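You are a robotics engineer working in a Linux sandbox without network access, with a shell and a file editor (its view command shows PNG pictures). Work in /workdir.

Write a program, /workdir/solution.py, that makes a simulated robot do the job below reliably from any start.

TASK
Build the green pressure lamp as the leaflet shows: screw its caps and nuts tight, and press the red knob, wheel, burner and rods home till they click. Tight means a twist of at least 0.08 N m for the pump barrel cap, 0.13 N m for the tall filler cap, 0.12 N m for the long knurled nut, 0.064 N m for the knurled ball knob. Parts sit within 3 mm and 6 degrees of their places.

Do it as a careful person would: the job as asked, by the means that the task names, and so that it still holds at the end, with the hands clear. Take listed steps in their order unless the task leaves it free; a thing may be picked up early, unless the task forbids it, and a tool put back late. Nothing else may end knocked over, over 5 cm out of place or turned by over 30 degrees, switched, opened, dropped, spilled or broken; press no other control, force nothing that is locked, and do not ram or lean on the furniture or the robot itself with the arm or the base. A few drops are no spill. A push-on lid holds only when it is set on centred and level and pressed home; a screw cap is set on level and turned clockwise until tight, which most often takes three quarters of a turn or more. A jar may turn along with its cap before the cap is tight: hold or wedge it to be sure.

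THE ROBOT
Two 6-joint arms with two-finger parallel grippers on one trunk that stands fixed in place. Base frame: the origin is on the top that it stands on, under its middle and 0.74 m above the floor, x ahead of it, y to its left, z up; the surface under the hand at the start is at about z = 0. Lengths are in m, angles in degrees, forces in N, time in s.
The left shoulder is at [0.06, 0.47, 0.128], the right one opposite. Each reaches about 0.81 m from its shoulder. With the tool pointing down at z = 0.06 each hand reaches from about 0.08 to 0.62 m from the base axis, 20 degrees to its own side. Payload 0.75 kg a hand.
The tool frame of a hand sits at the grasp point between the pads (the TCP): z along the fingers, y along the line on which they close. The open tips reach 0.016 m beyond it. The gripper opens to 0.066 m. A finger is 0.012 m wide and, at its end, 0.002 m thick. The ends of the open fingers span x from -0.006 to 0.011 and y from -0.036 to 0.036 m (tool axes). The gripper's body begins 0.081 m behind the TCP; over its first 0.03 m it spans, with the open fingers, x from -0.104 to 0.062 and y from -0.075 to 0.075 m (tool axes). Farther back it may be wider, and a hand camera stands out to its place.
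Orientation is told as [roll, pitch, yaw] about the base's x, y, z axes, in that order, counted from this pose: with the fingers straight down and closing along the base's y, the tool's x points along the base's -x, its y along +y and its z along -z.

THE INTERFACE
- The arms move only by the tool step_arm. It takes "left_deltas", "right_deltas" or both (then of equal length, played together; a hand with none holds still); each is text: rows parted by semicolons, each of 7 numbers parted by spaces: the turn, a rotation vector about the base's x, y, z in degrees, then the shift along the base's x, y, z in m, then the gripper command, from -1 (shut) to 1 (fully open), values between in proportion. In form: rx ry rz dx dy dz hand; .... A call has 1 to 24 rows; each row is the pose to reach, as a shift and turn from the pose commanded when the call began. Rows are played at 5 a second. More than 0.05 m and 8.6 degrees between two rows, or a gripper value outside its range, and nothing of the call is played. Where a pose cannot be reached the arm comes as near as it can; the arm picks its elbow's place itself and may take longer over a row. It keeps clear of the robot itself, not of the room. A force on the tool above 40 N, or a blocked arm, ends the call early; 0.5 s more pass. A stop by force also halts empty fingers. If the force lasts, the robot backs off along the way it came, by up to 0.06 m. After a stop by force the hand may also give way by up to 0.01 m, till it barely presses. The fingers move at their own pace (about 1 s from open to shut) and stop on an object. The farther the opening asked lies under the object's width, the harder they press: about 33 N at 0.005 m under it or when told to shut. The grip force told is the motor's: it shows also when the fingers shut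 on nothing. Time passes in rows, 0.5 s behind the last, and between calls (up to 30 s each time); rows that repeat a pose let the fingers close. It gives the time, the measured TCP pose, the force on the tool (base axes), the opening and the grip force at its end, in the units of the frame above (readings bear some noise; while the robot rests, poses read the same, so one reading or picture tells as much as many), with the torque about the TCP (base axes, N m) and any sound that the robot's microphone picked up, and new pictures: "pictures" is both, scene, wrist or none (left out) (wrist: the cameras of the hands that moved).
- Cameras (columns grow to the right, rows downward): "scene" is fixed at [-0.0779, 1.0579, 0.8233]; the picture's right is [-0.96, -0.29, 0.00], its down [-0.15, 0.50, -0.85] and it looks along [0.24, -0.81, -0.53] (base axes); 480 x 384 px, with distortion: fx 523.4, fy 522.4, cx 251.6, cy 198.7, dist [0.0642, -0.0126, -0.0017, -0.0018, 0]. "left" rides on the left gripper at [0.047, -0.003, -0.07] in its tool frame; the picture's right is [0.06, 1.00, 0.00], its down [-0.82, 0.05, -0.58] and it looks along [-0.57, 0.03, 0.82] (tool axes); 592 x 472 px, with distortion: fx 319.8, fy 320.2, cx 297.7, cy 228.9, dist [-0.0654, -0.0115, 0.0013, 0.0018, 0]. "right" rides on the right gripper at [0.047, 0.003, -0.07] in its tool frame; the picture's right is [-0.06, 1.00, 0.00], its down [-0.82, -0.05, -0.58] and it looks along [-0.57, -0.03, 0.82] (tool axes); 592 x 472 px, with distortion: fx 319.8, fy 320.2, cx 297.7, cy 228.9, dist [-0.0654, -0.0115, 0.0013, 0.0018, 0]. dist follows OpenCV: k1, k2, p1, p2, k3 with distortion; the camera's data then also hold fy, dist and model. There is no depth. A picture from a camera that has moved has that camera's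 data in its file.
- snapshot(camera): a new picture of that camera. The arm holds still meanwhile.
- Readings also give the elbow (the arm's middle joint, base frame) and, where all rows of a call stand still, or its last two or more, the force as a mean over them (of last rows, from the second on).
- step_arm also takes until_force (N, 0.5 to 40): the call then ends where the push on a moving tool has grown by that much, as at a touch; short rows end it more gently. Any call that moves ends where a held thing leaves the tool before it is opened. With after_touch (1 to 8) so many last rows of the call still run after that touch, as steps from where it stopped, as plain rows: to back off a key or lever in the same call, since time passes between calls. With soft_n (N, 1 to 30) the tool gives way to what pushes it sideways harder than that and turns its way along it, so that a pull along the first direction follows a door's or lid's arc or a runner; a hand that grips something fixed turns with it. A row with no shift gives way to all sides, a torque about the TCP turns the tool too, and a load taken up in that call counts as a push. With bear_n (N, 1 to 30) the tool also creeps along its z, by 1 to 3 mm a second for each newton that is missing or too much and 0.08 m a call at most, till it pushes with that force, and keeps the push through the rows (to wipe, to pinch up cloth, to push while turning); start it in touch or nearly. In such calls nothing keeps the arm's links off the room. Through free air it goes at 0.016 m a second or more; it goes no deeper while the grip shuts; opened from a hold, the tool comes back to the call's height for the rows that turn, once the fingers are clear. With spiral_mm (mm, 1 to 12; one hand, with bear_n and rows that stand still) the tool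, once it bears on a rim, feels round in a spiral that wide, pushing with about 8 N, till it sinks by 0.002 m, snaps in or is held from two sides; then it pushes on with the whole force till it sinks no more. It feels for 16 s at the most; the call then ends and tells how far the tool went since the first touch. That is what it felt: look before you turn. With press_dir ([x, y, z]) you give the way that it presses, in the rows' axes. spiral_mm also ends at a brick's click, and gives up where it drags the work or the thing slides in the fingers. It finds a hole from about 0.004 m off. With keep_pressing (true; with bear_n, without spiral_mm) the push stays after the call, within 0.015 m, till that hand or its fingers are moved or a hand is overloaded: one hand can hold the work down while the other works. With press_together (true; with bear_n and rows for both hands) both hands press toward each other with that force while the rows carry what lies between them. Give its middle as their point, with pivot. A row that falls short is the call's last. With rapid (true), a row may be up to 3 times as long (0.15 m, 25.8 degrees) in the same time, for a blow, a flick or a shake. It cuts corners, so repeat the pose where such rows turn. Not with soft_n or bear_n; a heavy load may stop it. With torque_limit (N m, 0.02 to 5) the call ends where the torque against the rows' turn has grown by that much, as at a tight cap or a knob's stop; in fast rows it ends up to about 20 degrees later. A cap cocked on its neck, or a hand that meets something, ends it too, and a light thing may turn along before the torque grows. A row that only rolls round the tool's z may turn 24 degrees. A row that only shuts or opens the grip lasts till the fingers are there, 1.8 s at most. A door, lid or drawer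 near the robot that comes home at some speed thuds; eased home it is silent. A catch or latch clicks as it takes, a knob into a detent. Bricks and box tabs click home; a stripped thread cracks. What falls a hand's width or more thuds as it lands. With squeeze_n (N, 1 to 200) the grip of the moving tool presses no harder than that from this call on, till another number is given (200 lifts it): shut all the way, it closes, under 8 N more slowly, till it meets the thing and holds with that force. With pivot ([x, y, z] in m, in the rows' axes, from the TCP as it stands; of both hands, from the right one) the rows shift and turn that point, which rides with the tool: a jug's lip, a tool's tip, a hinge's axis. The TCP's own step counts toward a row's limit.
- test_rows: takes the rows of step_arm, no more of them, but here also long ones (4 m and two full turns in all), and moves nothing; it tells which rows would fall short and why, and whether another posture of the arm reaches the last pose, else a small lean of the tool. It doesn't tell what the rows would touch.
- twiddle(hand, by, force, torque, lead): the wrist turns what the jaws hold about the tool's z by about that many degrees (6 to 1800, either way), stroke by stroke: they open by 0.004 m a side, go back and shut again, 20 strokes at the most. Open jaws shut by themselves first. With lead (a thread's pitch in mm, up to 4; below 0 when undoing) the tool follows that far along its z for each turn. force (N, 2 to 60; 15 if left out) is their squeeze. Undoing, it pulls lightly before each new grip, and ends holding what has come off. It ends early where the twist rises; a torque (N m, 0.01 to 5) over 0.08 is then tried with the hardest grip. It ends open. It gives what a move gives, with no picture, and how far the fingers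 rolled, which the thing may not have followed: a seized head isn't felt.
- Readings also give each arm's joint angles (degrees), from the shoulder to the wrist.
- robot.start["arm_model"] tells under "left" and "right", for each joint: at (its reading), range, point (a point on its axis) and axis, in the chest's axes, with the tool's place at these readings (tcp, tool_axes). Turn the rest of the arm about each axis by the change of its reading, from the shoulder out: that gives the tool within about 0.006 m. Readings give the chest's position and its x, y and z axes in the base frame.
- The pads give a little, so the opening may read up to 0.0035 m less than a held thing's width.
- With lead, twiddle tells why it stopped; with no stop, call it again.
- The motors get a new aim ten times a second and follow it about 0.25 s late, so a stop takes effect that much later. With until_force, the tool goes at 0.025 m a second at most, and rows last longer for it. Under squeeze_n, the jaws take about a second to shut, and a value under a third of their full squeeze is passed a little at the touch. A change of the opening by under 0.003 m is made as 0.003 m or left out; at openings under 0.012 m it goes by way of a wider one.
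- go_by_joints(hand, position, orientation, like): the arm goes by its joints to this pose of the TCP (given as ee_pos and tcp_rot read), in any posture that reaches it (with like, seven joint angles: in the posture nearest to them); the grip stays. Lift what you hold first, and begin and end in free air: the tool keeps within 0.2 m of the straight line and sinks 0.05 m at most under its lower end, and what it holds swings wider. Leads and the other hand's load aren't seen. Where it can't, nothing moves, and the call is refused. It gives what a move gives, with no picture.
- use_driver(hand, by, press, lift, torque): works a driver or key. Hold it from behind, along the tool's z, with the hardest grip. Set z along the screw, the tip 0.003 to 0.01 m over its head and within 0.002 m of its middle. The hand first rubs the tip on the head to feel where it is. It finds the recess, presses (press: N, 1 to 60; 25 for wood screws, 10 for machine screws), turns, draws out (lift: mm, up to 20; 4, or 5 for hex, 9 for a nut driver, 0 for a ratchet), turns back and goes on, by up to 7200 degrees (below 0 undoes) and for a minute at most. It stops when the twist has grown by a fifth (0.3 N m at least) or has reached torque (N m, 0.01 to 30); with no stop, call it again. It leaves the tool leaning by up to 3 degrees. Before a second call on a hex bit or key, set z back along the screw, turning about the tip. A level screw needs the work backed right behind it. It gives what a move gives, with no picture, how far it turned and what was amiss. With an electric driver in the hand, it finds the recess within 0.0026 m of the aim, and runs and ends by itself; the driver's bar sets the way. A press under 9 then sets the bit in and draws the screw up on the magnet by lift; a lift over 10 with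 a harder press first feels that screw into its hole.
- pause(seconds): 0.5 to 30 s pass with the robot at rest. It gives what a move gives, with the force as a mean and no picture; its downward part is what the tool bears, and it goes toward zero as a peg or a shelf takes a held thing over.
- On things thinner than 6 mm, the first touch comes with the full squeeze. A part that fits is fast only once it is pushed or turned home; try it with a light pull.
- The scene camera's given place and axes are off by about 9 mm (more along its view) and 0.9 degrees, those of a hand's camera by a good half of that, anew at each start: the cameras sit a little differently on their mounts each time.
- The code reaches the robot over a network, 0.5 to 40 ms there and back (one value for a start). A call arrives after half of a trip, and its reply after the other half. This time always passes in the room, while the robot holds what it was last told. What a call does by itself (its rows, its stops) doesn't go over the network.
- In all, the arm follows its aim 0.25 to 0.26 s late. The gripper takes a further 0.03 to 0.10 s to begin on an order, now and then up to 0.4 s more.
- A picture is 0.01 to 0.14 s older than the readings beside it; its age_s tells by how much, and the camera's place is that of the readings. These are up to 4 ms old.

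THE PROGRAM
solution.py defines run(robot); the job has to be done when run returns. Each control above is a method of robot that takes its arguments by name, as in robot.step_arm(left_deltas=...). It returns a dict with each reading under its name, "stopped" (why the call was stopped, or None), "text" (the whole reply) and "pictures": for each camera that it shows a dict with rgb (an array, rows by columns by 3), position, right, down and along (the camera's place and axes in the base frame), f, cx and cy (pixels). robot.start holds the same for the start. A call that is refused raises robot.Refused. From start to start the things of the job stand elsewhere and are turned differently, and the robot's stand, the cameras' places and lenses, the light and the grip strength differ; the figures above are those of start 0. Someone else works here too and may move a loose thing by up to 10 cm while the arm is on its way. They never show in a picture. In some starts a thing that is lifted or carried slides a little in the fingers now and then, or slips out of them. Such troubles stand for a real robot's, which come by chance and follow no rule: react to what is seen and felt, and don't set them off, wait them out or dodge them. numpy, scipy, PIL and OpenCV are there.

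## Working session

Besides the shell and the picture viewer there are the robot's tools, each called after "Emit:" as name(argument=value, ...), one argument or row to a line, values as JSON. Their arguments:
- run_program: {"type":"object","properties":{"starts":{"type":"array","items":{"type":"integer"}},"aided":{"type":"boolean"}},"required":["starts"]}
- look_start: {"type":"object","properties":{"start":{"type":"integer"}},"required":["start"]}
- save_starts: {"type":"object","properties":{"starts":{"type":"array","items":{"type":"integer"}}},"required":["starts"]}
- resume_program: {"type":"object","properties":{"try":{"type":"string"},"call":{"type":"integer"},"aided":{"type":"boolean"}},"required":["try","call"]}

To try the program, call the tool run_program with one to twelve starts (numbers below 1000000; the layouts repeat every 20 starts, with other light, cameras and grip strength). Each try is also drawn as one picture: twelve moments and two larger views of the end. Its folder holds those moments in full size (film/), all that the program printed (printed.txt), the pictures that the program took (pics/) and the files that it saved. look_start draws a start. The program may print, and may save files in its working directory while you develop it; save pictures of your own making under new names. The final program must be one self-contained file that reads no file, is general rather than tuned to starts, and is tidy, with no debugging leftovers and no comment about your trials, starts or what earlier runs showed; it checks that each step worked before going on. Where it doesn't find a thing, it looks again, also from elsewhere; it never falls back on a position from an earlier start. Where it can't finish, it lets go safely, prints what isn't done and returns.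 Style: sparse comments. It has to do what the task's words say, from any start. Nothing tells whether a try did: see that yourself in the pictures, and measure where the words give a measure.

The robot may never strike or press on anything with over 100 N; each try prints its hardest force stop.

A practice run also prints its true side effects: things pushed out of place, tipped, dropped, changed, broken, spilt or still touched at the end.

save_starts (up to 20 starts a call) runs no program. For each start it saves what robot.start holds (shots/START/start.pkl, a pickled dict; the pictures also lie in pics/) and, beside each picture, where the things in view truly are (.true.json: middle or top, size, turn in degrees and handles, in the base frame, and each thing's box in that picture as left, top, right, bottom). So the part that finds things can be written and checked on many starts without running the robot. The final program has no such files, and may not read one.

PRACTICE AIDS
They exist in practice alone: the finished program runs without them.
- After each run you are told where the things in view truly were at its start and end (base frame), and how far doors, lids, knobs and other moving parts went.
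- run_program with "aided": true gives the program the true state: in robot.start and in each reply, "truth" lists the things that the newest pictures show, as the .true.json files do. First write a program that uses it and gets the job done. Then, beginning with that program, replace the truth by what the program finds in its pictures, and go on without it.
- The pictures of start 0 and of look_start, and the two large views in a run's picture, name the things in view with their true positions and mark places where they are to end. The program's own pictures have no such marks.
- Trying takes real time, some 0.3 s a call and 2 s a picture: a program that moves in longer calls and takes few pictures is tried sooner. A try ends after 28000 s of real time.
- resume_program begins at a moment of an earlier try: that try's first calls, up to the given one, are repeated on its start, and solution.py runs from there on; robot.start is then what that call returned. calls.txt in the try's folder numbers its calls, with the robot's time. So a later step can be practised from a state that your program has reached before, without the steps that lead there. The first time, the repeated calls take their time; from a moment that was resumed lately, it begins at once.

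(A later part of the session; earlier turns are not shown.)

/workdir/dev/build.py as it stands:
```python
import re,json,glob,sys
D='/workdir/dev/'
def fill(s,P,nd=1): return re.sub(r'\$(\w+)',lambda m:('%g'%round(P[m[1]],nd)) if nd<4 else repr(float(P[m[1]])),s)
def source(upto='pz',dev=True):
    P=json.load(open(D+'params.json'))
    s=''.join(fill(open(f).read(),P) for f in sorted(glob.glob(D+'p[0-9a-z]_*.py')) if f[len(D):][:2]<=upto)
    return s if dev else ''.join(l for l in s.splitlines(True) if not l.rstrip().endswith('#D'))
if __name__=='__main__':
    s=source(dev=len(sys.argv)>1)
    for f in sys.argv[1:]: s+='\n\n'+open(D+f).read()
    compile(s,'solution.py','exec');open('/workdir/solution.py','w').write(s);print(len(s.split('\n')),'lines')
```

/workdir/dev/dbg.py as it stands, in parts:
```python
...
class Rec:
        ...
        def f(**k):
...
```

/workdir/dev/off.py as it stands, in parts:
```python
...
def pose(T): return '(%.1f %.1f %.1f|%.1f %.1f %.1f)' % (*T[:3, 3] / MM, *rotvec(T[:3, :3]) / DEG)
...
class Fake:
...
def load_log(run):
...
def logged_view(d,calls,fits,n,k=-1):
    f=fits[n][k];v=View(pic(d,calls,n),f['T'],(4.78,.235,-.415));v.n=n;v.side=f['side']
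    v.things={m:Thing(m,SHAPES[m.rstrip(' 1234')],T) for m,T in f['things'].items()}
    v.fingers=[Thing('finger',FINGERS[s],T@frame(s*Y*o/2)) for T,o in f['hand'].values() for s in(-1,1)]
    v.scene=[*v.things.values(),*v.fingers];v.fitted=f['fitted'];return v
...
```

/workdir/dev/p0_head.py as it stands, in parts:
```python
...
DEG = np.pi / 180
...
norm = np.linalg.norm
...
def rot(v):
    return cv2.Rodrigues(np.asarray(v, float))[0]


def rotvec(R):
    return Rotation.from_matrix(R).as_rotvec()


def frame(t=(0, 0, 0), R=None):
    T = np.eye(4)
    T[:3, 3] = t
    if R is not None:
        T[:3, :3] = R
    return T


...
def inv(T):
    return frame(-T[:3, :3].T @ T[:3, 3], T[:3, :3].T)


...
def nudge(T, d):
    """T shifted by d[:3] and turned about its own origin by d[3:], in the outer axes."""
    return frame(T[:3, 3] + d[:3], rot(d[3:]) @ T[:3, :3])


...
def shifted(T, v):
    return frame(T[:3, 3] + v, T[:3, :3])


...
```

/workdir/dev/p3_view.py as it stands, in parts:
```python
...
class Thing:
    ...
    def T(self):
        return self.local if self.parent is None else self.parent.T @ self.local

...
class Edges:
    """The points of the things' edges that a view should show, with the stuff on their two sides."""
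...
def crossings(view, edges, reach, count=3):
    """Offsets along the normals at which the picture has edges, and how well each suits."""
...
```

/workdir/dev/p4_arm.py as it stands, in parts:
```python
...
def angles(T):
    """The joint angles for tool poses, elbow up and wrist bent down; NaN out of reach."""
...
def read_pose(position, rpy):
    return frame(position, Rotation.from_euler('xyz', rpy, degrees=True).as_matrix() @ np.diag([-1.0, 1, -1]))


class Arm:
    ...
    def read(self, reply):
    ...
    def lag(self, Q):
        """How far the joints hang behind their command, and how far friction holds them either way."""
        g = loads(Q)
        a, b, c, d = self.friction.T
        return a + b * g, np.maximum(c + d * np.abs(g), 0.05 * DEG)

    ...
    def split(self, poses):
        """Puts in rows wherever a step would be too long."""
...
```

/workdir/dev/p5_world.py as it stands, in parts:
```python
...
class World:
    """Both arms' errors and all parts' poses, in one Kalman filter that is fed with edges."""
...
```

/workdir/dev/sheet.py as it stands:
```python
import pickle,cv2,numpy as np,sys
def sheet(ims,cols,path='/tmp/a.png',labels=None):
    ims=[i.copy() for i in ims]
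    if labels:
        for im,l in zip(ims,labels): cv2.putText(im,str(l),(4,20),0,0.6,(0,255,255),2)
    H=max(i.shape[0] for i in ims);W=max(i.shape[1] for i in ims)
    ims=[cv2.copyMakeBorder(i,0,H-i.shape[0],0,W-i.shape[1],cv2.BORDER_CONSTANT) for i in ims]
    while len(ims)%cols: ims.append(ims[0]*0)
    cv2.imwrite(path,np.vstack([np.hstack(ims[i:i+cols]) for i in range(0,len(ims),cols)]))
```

```bash
cd /workdir/dev; cat > /tmp/v.py <<'EOF'
from off import *
STACK=('tank','plunger','pump cap','knob','strainer','wheel','filler cap','collar','plate','baffle','generator','nut','burner','rod 1','rod 2','rod 3','rod 4','globe','ring','hood','ball')
def curve(views,things,pivot,angles,sig=1.5,reach=4):
    out=[];starts=[t.local for t in things]
    for a in angles:
        M=pivot@frame(R=rot(Z*a))@inv(pivot)
        for t,s in zip(things,starts): t.local=M@s
        hits=[]
        for v in views:
            e=Edges(v,things,scene+v.fingers,4.0)
            if not len(e.P): continue
            turning=np.abs((np.cross(pivot[:3,2],e.P-pivot[:3,3])*e.push).sum(1))*DEG>0.15
            o,m=crossings(v,e,reach)
            hits+=list((m*np.exp(-.5*(o/sig)**2)).max(1)[turning])
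        out.append((sum(hits)/(len(hits)+15),len(hits)))
    for t,s in zip(things,starts): t.local=s
    return np.array(out)
for run,n0,n1 in (('016_start57',1110,1330),('016_start63',1060,1246),('016_start60',1150,1400)):
    d,calls,fits=load_log(run)
    S=[n for n in range(n0,n1) if calls[n][0]=='snapshot' and calls[n-1][0]=='snapshot' and n in fits and n-1 in fits]
    for n in S[::max(1,len(S)//9)]:
        views=[logged_view(d,calls,fits,m) for m in (n-1,n)]
        scene=list(views[1].things.values());tank=views[1].things['tank']
        things=[t for t in scene if t.name in STACK and norm(t.T[:2,3]-tank.T[:2,3])<.07 and t.T[2,3]<.135]
        tr=[x['yaw'] for m in (n-1,n) for x in calls[m][2].get('truth') or [] if x['name']=='burner plate']
        A=np.arange(-30,31,3)*DEG;t0=time.time()
        c=curve(views,things,tank.T,A)
        est=rotvec(tank.T[:3,:3])[2]/DEG
        print(run[-2:],n,'est %.0f true %s best %.0f'%(est,tr[0]+90 if tr else None,est+A[c[:,0].argmax()]/DEG),'n',int(c[:,1].mean()),(c[:,0]*100).astype(int),'%.1fs'%(time.time()-t0))
EOF
OMP_NUM_THREADS=1 PYTHONPATH=$PYTHONPATH:. python /tmp/v.py
```

```text
57 1110 est -6 true -6.0 best -6 n 518 [12 13 14 12 10 11 15 17 14 20 51 27 15 14 14 13 10 11 11  9  8] 1.1s
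57 1134 est -7 true -7.0 best -7 n 518 [13 13 12 12 12 12 16 18 17 23 54 28 16 16 13 13 11  9 12 11  8] 1.1s
57 1183 est -20 true -24.0 best -20 n 558 [12 11 11 11 11 12 15 18 28 32 35 17 14 10  9 14 16 13 13 14 14] 1.1s
57 1205 est -19 true -30.0 best -31 n 440 [10 12 15 21 27 36 48 36 21 16 15 14 13 13 14 14 16 20 21 19 16] 0.9s
57 1225 est -19 true -30.0 best -31 n 397 [12 12 12 13 22 34 42 26 19 15 13 13 11 10 10  8  8  9 11 14 16] 0.9s
57 1235 est -19 true -30.0 best -31 n 404 [13 13 12 13 22 36 43 25 18 15 13 12 10 10  9  8  8  9 11 12 15] 0.9s
57 1278 est -20 true -30.0 best -32 n 690 [15 15 15 16 16 21 28 23 21 24 24 20 17 14 13 13 12 12 12 12 12] 1.1s
57 1299 est -20 true -30.0 best -20 n 535 [10 11 10 11 12 12 15 20 15 19 22 16 15 14 11 12 11  9  9  8 10] 1.0s
57 1309 est -20 true -30.0 best -20 n 526 [10  9 10 11 13 13 15 19 16 20 23 17 14 13 11 10 10  8  9  9 10] 1.1s
63 1062 est -1 true 0.0 best -1 n 623 [11 12 10 11 15 14 15 13 15 22 52 20 17 18 18 14 12  9  8  9 11] 1.3s
63 1083 est -2 true -1.0 best -2 n 628 [ 9 11 13 13 13 15 16 17 17 25 50 21 14 14 15 13 12 16 14 11 11] 1.2s
63 1103 est -4 true -7.0 best -7 n 618 [ 9 10 10  9 10 13 16 20 29 39 25 18 16 14 14 14 14 16 12 10 15] 1.2s
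63 1123 est -3 true -15.0 best -15 n 594 [ 7  8 11 14 16 26 51 35 23 14 14 14 15 14 14 16 16 17 16 13 14] 1.1s
63 1126 est -3 true -15.0 best -15 n 508 [ 9 10 12 14 19 31 52 37 25 17 15 13 14 12 15 19 18 17 15 13 13] 1.0s
63 1146 est -3 true -15.0 best -15 n 136 [ 8  8 13 21 30 27 37 20 15 17 24 27 19 13  9  9  6  6  5  5  5] 0.7s
63 1150 est -3 true -15.0 best -15 n 154 [ 9 10 14 27 34 32 46 26 18 17 24 27 22 17 11 10  8  6  6  4  4] 0.8s
63 1155 est -3 true -15.0 best -15 n 155 [ 8  8 13 24 31 37 47 26 19 16 22 25 20 15 11 10  9  7  5  4  5] 0.8s
63 1160 est -3 true -15.0 best -15 n 154 [ 7  8 12 24 31 38 47 25 18 16 21 25 19 14 11  9  7  6  4  5  5] 0.8s
63 1171 est -4 true -15.0 best -1 n 439 [12 13 15 18 23 27 31 25 23 25 32 33 27 23 19 19 16 15 15 16 14] 1.0s
63 1198 est -4 true -15.0 best -4 n 617 [21 19 16 17 16 21 29 26 27 28 31 23 16 14 13 12 13 12 13 12 13] 1.0s
63 1215 est -4 true -15.0 best -16 n 431 [10 11 11 12 14 21 37 30 26 23 23 19 16 15 12 13 11 11 12 12 13] 1.0s
63 1218 est -4 true -15.0 best -16 n 673 [11 12 12 13 14 19 34 26 23 21 23 19 15 14 13 12 12 13 13 12 13] 1.3s
63 1222 est -4 true -15.0 best -16 n 687 [11 12 13 14 15 20 34 26 22 21 23 20 16 14 13 13 12 13 13 13 13] 1.4s
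63 1227 est -4 true -15.0 best -16 n 682 [11 11 13 14 15 20 34 26 23 22 22 20 16 14 13 13 12 13 13 13 14] 1.4s
63 1241 est -4 true -15.0 best -4 n 846 [10 12 12 13 13 18 30 23 22 22 30 18 14 14 13 13 12 14 13 12 12] 1.6s
60 1157 est -20 true -23.0 best -23 n 598 [14 14 13 14 18 20 21 18 23 32 31 29 27 24 21 17 15 13 11 13 11] 1.0s
60 1204 est -21 true -23.0 best -24 n 171 [ 9  9 11 11 10 11 13 16 20 37 26 14 13 14  9 15 10 10  7  8  9] 1.1s
60 1211 est -21 true -23.0 best -24 n 543 [ 9  8  8  9  9 11 15 18 18 33 29 18 17 14 11 12 10  9 11 10 11] 1.2s
60 1225 est -21 true -23.0 best -24 n 509 [ 9  9  9  9 11 14 15 15 17 37 29 18 15 13  9 10  9 10  9 10  9] 1.2s
60 1252 est -21 true -23.0 best -21 n 640 [10 10 13 12 11 11 14 18 21 36 38 24 20 20 15 15 12 11 12 13 10] 1.3s
60 1278 est -21 true -23.0 best -24 n 529 [14 16 16 14 17 19 22 21 29 42 40 34 30 25 20 19 17 15 14 13 15] 1.3s
60 1286 est -21 true -23.0 best -24 n 663 [14 17 18 15 17 18 18 19 24 39 34 27 23 18 15 14 12 11 11 11 12] 1.3s
60 1301 est -20 true -23.0 best -23 n 674 [15 17 15 14 15 16 20 21 27 39 34 27 22 18 14 13 12 12 12 12 12] 1.3s
60 1321 est -20 true -23.0 best -23 n 694 [14 17 16 15 15 17 19 20 24 39 35 27 22 19 15 13 13 13 12 13 12] 1.3s
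60 1343 est -20 true -23.0 best -23 n 704 [14 16 15 15 16 17 19 20 25 40 36 28 23 18 14 14 12 13 13 13 12] 1.3s
60 1360 est -20 true -23.0 best -23 n 218 [12 13 14 13 13 16 17 18 21 44 25 21 22 18 16 15 14 15 18  8  7] 0.7s
60 1368 est -20 true -23.0 best -23 n 216 [11 12 14 13 13 17 16 19 20 44 26 21 22 18 16 14 15 15 18  9  8] 0.8s
60 1380 est -20 true -23.0 best -23 n 213 [11 12 13 13 13 16 17 19 21 45 26 21 22 17 16 15 15 15 17  8  8] 0.8s
```

```bash
cd /workdir/dev; cat > /tmp/v.py <<'EOF'
from off import *
def curve(views,things,pivot,angles,sig=1.5,reach=4):
    out=[];starts=[t.local for t in things]
    for a in angles:
        M=pivot@frame(R=rot(Z*a))@inv(pivot)
        for t,s in zip(things,starts): t.local=M@s
        hits=[]
        for v in views:
            e=Edges(v,things,scene+v.fingers,4.0)
            if not len(e.P): continue
            turning=np.abs((np.cross(pivot[:3,2],e.P-pivot[:3,3])*e.push).sum(1))*DEG>0.15
            o,m=crossings(v,e,reach)
            hits+=list((m*np.exp(-.5*(o/sig)**2)).max(1)[turning])
        out.append((sum(hits)/(len(hits)+15),len(hits)))
    for t,s in zip(things,starts): t.local=s
    return np.array(out)
def test(run,name,ns,later,A=np.arange(-180,180,4)*DEG):
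    global scene
    d,calls,fits=load_log(run)
    views=[logged_view(d,calls,fits,m) for m in ns]
    things=logged_view(d,calls,fits,later).things
    scene=list(things.values());p=things[name];t0=time.time()
    c=curve(views,[p],p.T,A)
    o=np.argsort(-c[:,0])
    print(run[-2:],name,ns,pose(p.T),'n',int(c[:,1].mean()),'best',(A[o[:6]]/DEG).round(),(c[o[:6],0]*100).astype(int),'at0 %.0f'%(100*c[np.abs(A).argmin(),0]),'%.1fs'%(time.time()-t0))
d,calls,fits=load_log('016_start55')
S=[n for n in sorted(fits) if n>830][:3];print(S)
test('016_start55','baffle',(826,830),S[0])
for run in ('016_start56','016_start58','016_start61'):
    d,calls,fits=load_log(run)
    for name in ('baffle','plate','ring'):
        S=[n for n in sorted(fits) if any(f['fitted']==[name] for f in fits[n])][:2]
        if S: test(run,name,S,S[-1])
EOF
OMP_NUM_THREADS=1 PYTHONPATH=$PYTHONPATH:. python /tmp/v.py
```

```text
[834, 836, 846]
55 baffle (826, 830) (7.4 17.7 134.4|-1.2 17.0 97.9) n 35 best [-116. -120. -112. -124. -108. -128.] [41 25 24 17 11 10] at0 1 1.2s
56 baffle [726, 728] (-55.0 261.8 22.2|0.1 0.0 0.1) n 72 best [  0.   4. -28.  -4.   8.  28.] [44 11  9  7  5  5] at0 44 0.9s
56 plate [686, 688] (110.3 175.1 22.1|0.1 0.1 0.1) n 274 best [   0. -180.  -88.  -92.    4.   92.] [54 41 21 19 19 17] at0 55 1.5s
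56 ring [1614, 1616] (109.6 329.9 22.5|0.0 -0.1 -0.0) n 73 best [   0. -180.  -88.   92.  -92.   88.] [48 48 16 16 13 13] at0 49 1.5s
58 baffle [676, 678] (-54.9 261.8 22.1|0.1 -0.0 0.1) n 68 best [  0.   4. -28.  -4.   8.  28.] [44 11  9  8  6  5] at0 45 0.9s
58 plate [628, 630] (110.3 175.1 21.9|-0.3 0.3 -0.1) n 317 best [   0. -180.    4.  -88.  -92. -176.] [60 45 23 22 21 20] at0 60 1.6s
58 ring [1598, 1600] (109.7 329.9 22.5|-0.1 0.0 -0.0) n 81 best [   0. -180.  -88.   92.   88.  -92.] [53 53 17 17 17 17] at0 54 1.5s
61 baffle [715, 717] (-55.0 261.9 22.1|0.0 0.0 0.2) n 78 best [  0. -28.   4.  -4.   8.  28.] [38  9  8  7  5  4] at0 39 1.0s
61 plate [663, 665] (110.2 175.5 21.9|-0.3 0.4 0.3) n 269 best [   0. -180.  -88.    4.  -92. -176.] [53 38 22 21 20 18] at0 53 1.8s
61 ring [1617, 1619] (109.8 329.9 22.3|-0.0 -0.2 0.0) n 71 best [-180.    0.  -88.   92.   88.  -92.] [49 49 16 16 14 14] at0 49 1.7s
```

```bash
cd /workdir/dev; cat > /tmp/v.py <<'EOF'
from off import *
run,side='016_start57','right'
d,calls,fits=load_log(run)
print([n for n in calls if calls[n][0]=='go_by_joints' and calls[n][1]['hand']==side][:60])
rb=Fake(calls[0][2]);w=World(rb);a=getattr(w,side);cmd=None;q0=None
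for n in range(1,1075):
    name,k,r=calls[n]
    if name=='snapshot': continue
    if name=='go_by_joints' and k['hand']==side: cmd=shifted(read_pose(k['position'],k['orientation']),-a.shoulder)
    elif k.get(side+'_deltas') and cmd is not None:
        R=np.array(k[side+'_deltas'].split(';')[-1].split(),float);cmd=nudge(cmd,np.r_[R[3:6],R[:3]*DEG])
    else: continue
    q0=a.q;a.read(r)
    if r['stopped']: cmd=a.reading
    if cmd is not None and n>=860 and (norm(a.q-q0)>.15 or r['stopped'] or n>1005):
        m,p=a.lag(a.q)
        print(n,name[:4],len(k.get(side+'_deltas','').split(';')),'dq',((a.q-q0)/DEG).round(1),'lead-mid',((angles(cmd)-a.q-m)/DEG).round(1)[:3],'play',(p/DEG).round(1)[:3],'z %.1f'%(a.reading[2,3]*1e3),'fz',a.force[2],'op %.0f'%(a.opening*1e3),(r['stopped'] or '')[:20])
EOF
OMP_NUM_THREADS=1 PYTHONPATH=$PYTHONPATH:. python /tmp/v.py | sed 's/  */ /g' | head -70
```

```text
[5, 252, 822, 833, 850, 1209]
872 step 2 dq [-0. -7. -2.9 -3.5 7.7 6.8] lead-mid [0. 0.4 0.2] play [0.1 0.6 0.5] z -74.1 fz -5.3 op 29 
873 step 24 dq [ -2.2 3.5 -7.9 -4.8 9.3 -145.5] lead-mid [-0.4 2.2 0. ] play [0.1 0.7 0.5] z -54.7 fz -0.5 op 66 
874 step 8 dq [ -0.9 1.7 -2.2 -1. 2.3 -45.1] lead-mid [-0.2 2.1 0. ] play [0.1 0.7 0.5] z -51.3 fz -0.4 op 66 
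880 step 5 dq [ 6.2 -8. 10.5 3.7 -12.6 15.2] lead-mid [-0. 1. 1.2] play [0.1 0.6 0.5] z -69.2 fz -1.0 op 29 
891 step 7 dq [ 0.1 -7.7 -3.3 -4.4 9.1 7.6] lead-mid [-0.2 0.9 0. ] play [0.1 0.6 0.5] z -73.7 fz -6.3 op 20 
894 step 24 dq [ 3.4 23.6 -53.3 21.8 22.5 157.8] lead-mid [0.1 0.9 1. ] play [0.1 1. 0.5] z 104.5 fz -3.4 op 20 
895 step 8 dq [ 4.8 9.9 -12.6 9.2 -0.5 47.4] lead-mid [0.2 1.2 0.4] play [0.1 1.1 0.5] z 123.8 fz -3.2 op 20 
956 step 8 dq [-0. -4.8 -9.5 -2.6 6.8 13.5] lead-mid [-0. -1.4 0.9] play [0.1 1.1 0.5] z 106.9 fz -5.1 op 27 
960 step 24 dq [ 19.5 4.8 -23.2 -58.1 15.7 -105.8] lead-mid [-0.1 0.5 1.8] play [0.1 1.2 0.5] z 88.9 fz -4.7 op 27 
961 step 3 dq [ 2.3 5.2 -5.9 -4.9 0.7 -7.8] lead-mid [-0. 0.7 1.5] play [0.1 1.2 0.5] z 75.7 fz -4.5 op 27 
975 step 8 dq [ -0. 0. -1. 0.5 0.8 105. ] lead-mid [-0.1 -0.1 1.9] play [0.1 1.2 0.5] z 39.9 fz -2.7 op 20 
980 step 5 dq [ 0.1 0. 0.1 -0.4 -0.8 -104.2] lead-mid [-0.1 -0.1 2. ] play [0.1 1.2 0.5] z 49.8 fz 2.4 op 27 
986 step 8 dq [ -0. 0.4 -0.8 0.6 0.8 104.4] lead-mid [-0. -0.5 1.8] play [0.1 1.2 0.5] z 36.9 fz 0.6 op 19 
991 step 5 dq [ 0.2 -0. -0.4 -0.7 0.1 -104.6] lead-mid [-0.2 -0.3 1.9] play [0.1 1.2 0.5] z 45.1 fz 0.3 op 27 
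997 step 8 dq [ -0. 0.1 -0.5 0.8 0.7 104.4] lead-mid [-0.1 -0.2 1.4] play [0.1 1.2 0.5] z 37.4 fz -5.3 op 19 
1002 step 5 dq [ 0.2 -0. -0.1 -0.8 -0.2 -104.2] lead-mid [-0.2 -0.1 1.7] play [0.1 1.2 0.5] z 45.6 fz -0.8 op 27 
1006 step 1 dq [-0. -0. -0.8 -0. 1.2 0. ] lead-mid [-0. -0.1 0.9] play [0.1 1.2 0.5] z 36.4 fz -4.3 op 27 
1007 step 1 dq [ 0. 0.1 -0.1 -0.4 0.1 0.2] lead-mid [-0.1 -0.1 1. ] play [0.1 1.2 0.5] z 36.7 fz -1.0 op 20 
1008 step 8 dq [ 0. 0.3 -0.7 0.8 0.7 104.4] lead-mid [-0.1 -0.4 1.7] play [0.1 1.2 0.5] z 37.9 fz -5.0 op 19 
1009 step 1 dq [ 0. 0.3 -1.4 -0.1 1.6 0.2] lead-mid [-0. -0.4 1.5] play [0.1 1.2 0.5] z 42.8 fz -13.7 op 19 
1010 step 1 dq [-0. -0. -0.5 0.5 0.6 -0. ] lead-mid [-0. -0.3 2. ] play [0.1 1.2 0.5] z 45.7 fz -3.6 op 27 
1013 step 5 dq [ 0.1 -0. -0. -0.7 -0.5 -104.3] lead-mid [-0.2 -0.3 2. ] play [0.1 1.2 0.5] z 46.0 fz 3.1 op 27 
1014 step 6 dq [ 0.1 -0. 2.6 -0.8 -2.6 -0.6] lead-mid [-0.2 -0.3 2.2] play [0.1 1.2 0.5] z 32.4 fz 2.5 op 27 
1015 step 1 dq [-0. 0. 0.4 0.1 -0.7 -0.2] lead-mid [-0.2 -0.3 1.8] play [0.1 1.2 0.5] z 30.4 fz 1.7 op 27 
1016 step 1 dq [ 0. -0. -0.7 -0.1 1.1 0. ] lead-mid [-0.1 -0. 0.8] play [0.1 1.2 0.5] z 34.5 fz -3.7 op 27 
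1017 step 1 dq [ 0.1 0.1 -0.4 -0.3 0.4 0.1] lead-mid [-0.1 -0.1 1.2] play [0.1 1.2 0.5] z 36.2 fz -5.9 op 20 
1018 step 8 dq [ -0.1 0.3 -0.5 0.7 0.5 104.4] lead-mid [-0. -0.4 1.7] play [0.1 1.2 0.5] z 36.3 fz -5.1 op 20 
1019 step 1 dq [-0. 0.2 -1.1 0. 1.4 0.3] lead-mid [-0. -0.3 1.2] play [0.1 1.2 0.5] z 40.2 fz -13.9 op 20 
1020 step 1 dq [-0. 0. -0.5 0.1 0.3 -0. ] lead-mid [-0. -0.3 1.6] play [0.1 1.2 0.5] z 42.4 fz -0.8 op 26 
1023 step 5 dq [ 0.1 -0. -0.3 -0.4 0.1 -104.2] lead-mid [-0.1 -0.3 1.9] play [0.1 1.2 0.5] z 44.2 fz 0.7 op 26 
1024 step 5 dq [ 0.2 -0. 2.1 -0.4 -2.2 -0.9] lead-mid [-0.2 -0.3 2.5] play [0.1 1.2 0.5] z 33.4 fz 3.2 op 26 
1025 step 1 dq [ 0. -0. 0.9 -0.1 -0.8 0.5] lead-mid [-0.2 -0.3 1.8] play [0.1 1.2 0.5] z 28.7 fz 2.0 op 26 
1026 step 1 dq [-0. -0.8 0.6 -0.1 -0.7 0.1] lead-mid [-0.2 -1.5 2.2] play [0.1 1.2 0.5] z 33.0 fz 3.3 op 26 
1027 step 1 dq [ 0.1 -0.2 -0.8 -0.1 1.2 -0. ] lead-mid [-0.1 0.1 0.8] play [0.1 1.2 0.5] z 38.8 fz -3.9 op 26 
1028 step 1 dq [ 0. 0. -0.4 -0.2 0.5 -0. ] lead-mid [-0.1 0.1 1.2] play [0.1 1.2 0.5] z 40.8 fz -3.6 op 19 
1029 step 8 dq [ 0.1 0.2 -0.4 0.7 0.2 104.5] lead-mid [-0.2 -0.1 1.6] play [0.1 1.2 0.5] z 40.6 fz -0.4 op 19 
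1030 step 1 dq [-0.1 0.3 -1.2 0. 1.5 0.2] lead-mid [ 0. -0.4 1.3] play [0.1 1.2 0.5] z 44.2 fz -14.1 op 19 
1031 step 1 dq [ 0.1 0. -0.5 0.1 0.3 0. ] lead-mid [-0. -0.4 1.7] play [0.1 1.2 0.5] z 46.5 fz -3.4 op 27 
1034 step 5 dq [ 0.1 -0. -0.3 -0.3 -0.1 -104.1] lead-mid [-0.1 -0.4 2. ] play [0.1 1.2 0.5] z 48.5 fz 2.6 op 27 
1035 step 7 dq [ 0.1 -0. 3.3 -0.9 -2.9 -0.5] lead-mid [-0.2 -0.3 2.1] play [0.1 1.2 0.5] z 31.6 fz 2.6 op 27 
1036 step 1 dq [-0.2 -0. 0.1 0.8 -0.3 -0.1] lead-mid [-0.4 -0.3 2. ] play [0.1 1.2 0.5] z 31.3 fz 2.6 op 27 
1037 step 1 dq [-0. -0. 0. 0.1 -0.1 -0. ] lead-mid [-0.4 -0.3 2. ] play [0.1 1.2 0.5] z 31.3 fz 2.9 op 27 
1038 step 1 dq [-0. 0. -0.6 -0.1 1. 0. ] lead-mid [-0. -0.1 0.7] play [0.1 1.2 0.5] z 34.1 fz -4.0 op 27 
1039 step 1 dq [ 0. -0. -0.1 -0.5 0.1 0.2] lead-mid [-0.1 -0.1 0.8] play [0.1 1.2 0.5] z 35.0 fz -4.2 op 19 
1040 step 8 dq [ 0.1 0.5 -1.1 0.8 0.8 104.2] lead-mid [-0.1 -0.6 1.9] play [0.1 1.2 0.5] z 36.1 fz 0.4 op 19 
1041 step 1 dq [-0.1 0. -0.8 0.1 1.2 0.3] lead-mid [ 0. -0.1 0.9] play [0.1 1.2 0.5] z 40.1 fz -15.2 op 19 
1042 step 1 dq [ 0.1 0. -0.7 0. 0.6 -0.1] lead-mid [-0. -0.1 1.6] play [0.1 1.2 0.5] z 43.6 fz -4.3 op 27 
1045 step 5 dq [ 0.2 0. -0.3 -0.5 -0.1 -104.2] lead-mid [-0.2 -0.1 1.8] play [0.1 1.2 0.5] z 45.0 fz 1.0 op 27 
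1046 step 6 dq [-0.2 -0. 2.3 0. -2.4 -0.2] lead-mid [-0.4 -0.1 2.3] play [0.1 1.2 0.5] z 33.1 fz 3.6 op 27 
1047 step 1 dq [-0. -0. 0.4 0. -0.3 1.1] lead-mid [-0.4 -0.1 2.2] play [0.1 1.2 0.5] z 31.2 fz 1.6 op 27 
1048 step 1 dq [-0. -0. 0.1 -0. -0. -0. ] lead-mid [-0.4 -0.1 2.2] play [0.1 1.2 0.5] z 31.1 fz 1.4 op 27 
1049 step 1 dq [-0. 0. -0.6 -0. 1. 0. ] lead-mid [-0. -0.1 0.7] play [0.1 1.2 0.5] z 34.4 fz -4.9 op 27 
1050 step 1 dq [ 0. -0. -0.1 -0.3 0.1 0.1] lead-mid [-0.1 -0.1 0.8] play [0.1 1.2 0.5] z 35.2 fz 0.8 op 20 
1051 step 8 dq [ 0. 0.2 -0.6 0.7 0.7 104.2] lead-mid [-0.1 -0.3 1.5] play [0.1 1.2 0.5] z 36.5 fz -3.5 op 19 
1052 step 1 dq [-0. 0.3 -1.4 0.1 1.4 0.3] lead-mid [-0. -0.4 1.4] play [0.1 1.2 0.5] z 41.0 fz -14.5 op 19 
1053 step 1 dq [ 0. 0. -0.6 0.3 0.9 -0.1] lead-mid [-0. -0.4 2. ] play [0.1 1.2 0.5] z 43.9 fz -4.4 op 27 
1056 step 5 dq [ 0.1 0. 0.2 -0.7 -0.7 -104.2] lead-mid [-0.2 -0.4 1.8] play [0.1 1.2 0.5] z 43.0 fz -0.3 op 27 
1057 step 5 dq [ 0.1 -0. 2.3 -0.5 -2.4 -1.2] lead-mid [-0.2 -0.4 2.1] play [0.1 1.2 0.5] z 31.2 fz 2.8 op 27 
1058 step 1 dq [ 0. -0. 0.1 -0.1 -0.1 0.4] lead-mid [-0.2 -0.3 2. ] play [0.1 1.2 0.5] z 31.0 fz 2.1 op 27 
1059 step 1 dq [0. 0. 0. 0. 0. 0.] lead-mid [-0.2 -0.3 2. ] play [0.1 1.2 0.5] z 31.0 fz -2.2 op 27 
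1060 step 1 dq [-0. 0. -0.9 -0. 1.2 -0.1] lead-mid [-0. -0.1 0.9] play [0.1 1.2 0.5] z 35.5 fz -4.5 op 27 
1061 step 1 dq [ 0. -0. -0.1 -0.3 0.2 0.2] lead-mid [-0. -0.1 1.1] play [0.1 1.2 0.5] z 36.2 fz -6.2 op 20 
1062 step 8 dq [ 0. 0.3 -0.7 0.8 0.3 104.4] lead-mid [-0.1 -0.4 1.8] play [0.1 1.2 0.5] z 36.9 fz -0.9 op 19 
1063 step 1 dq [-0. 0.1 -0.9 0. 1.1 0.1] lead-mid [-0. -0.2 1. ] play [0.1 1.2 0.5] z 40.5 fz -14.1 op 19 
1064 step 1 dq [-0. -0. -0.9 0.3 0.8 0. ] lead-mid [-0. -0.2 1.9] play [0.1 1.2 0.5] z 45.1 fz -4.4 op 27 
1067 step 5 dq [ 0.1 0. -0.1 -0.7 -0.2 -104.3] lead-mid [-0.1 -0.2 2. ] play [0.1 1.2 0.5] z 45.6 fz -1.7 op 27 
1068 step 6 dq [-0.2 -0. 2.9 -0. -2.9 -1. ] lead-mid [-0.3 -0.2 2.1] play [0.1 1.2 0.5] z 30.6 fz 2.8 op 27 
1069 step 1 dq [-0. -1.2 2. 0. -2.1 -0.2] lead-mid [-0.3 -1.4 2. ] play [0.1 1.2 0.5] z 30.8 fz 2.5 op 27 
1070 step 1 dq [ 0. -0.7 0.9 0.1 -1.2 0.9] lead-mid [-0.3 -1.3 2. ] play [0.1 1.2 0.5] z 31.8 fz 2.8 op 27 
```

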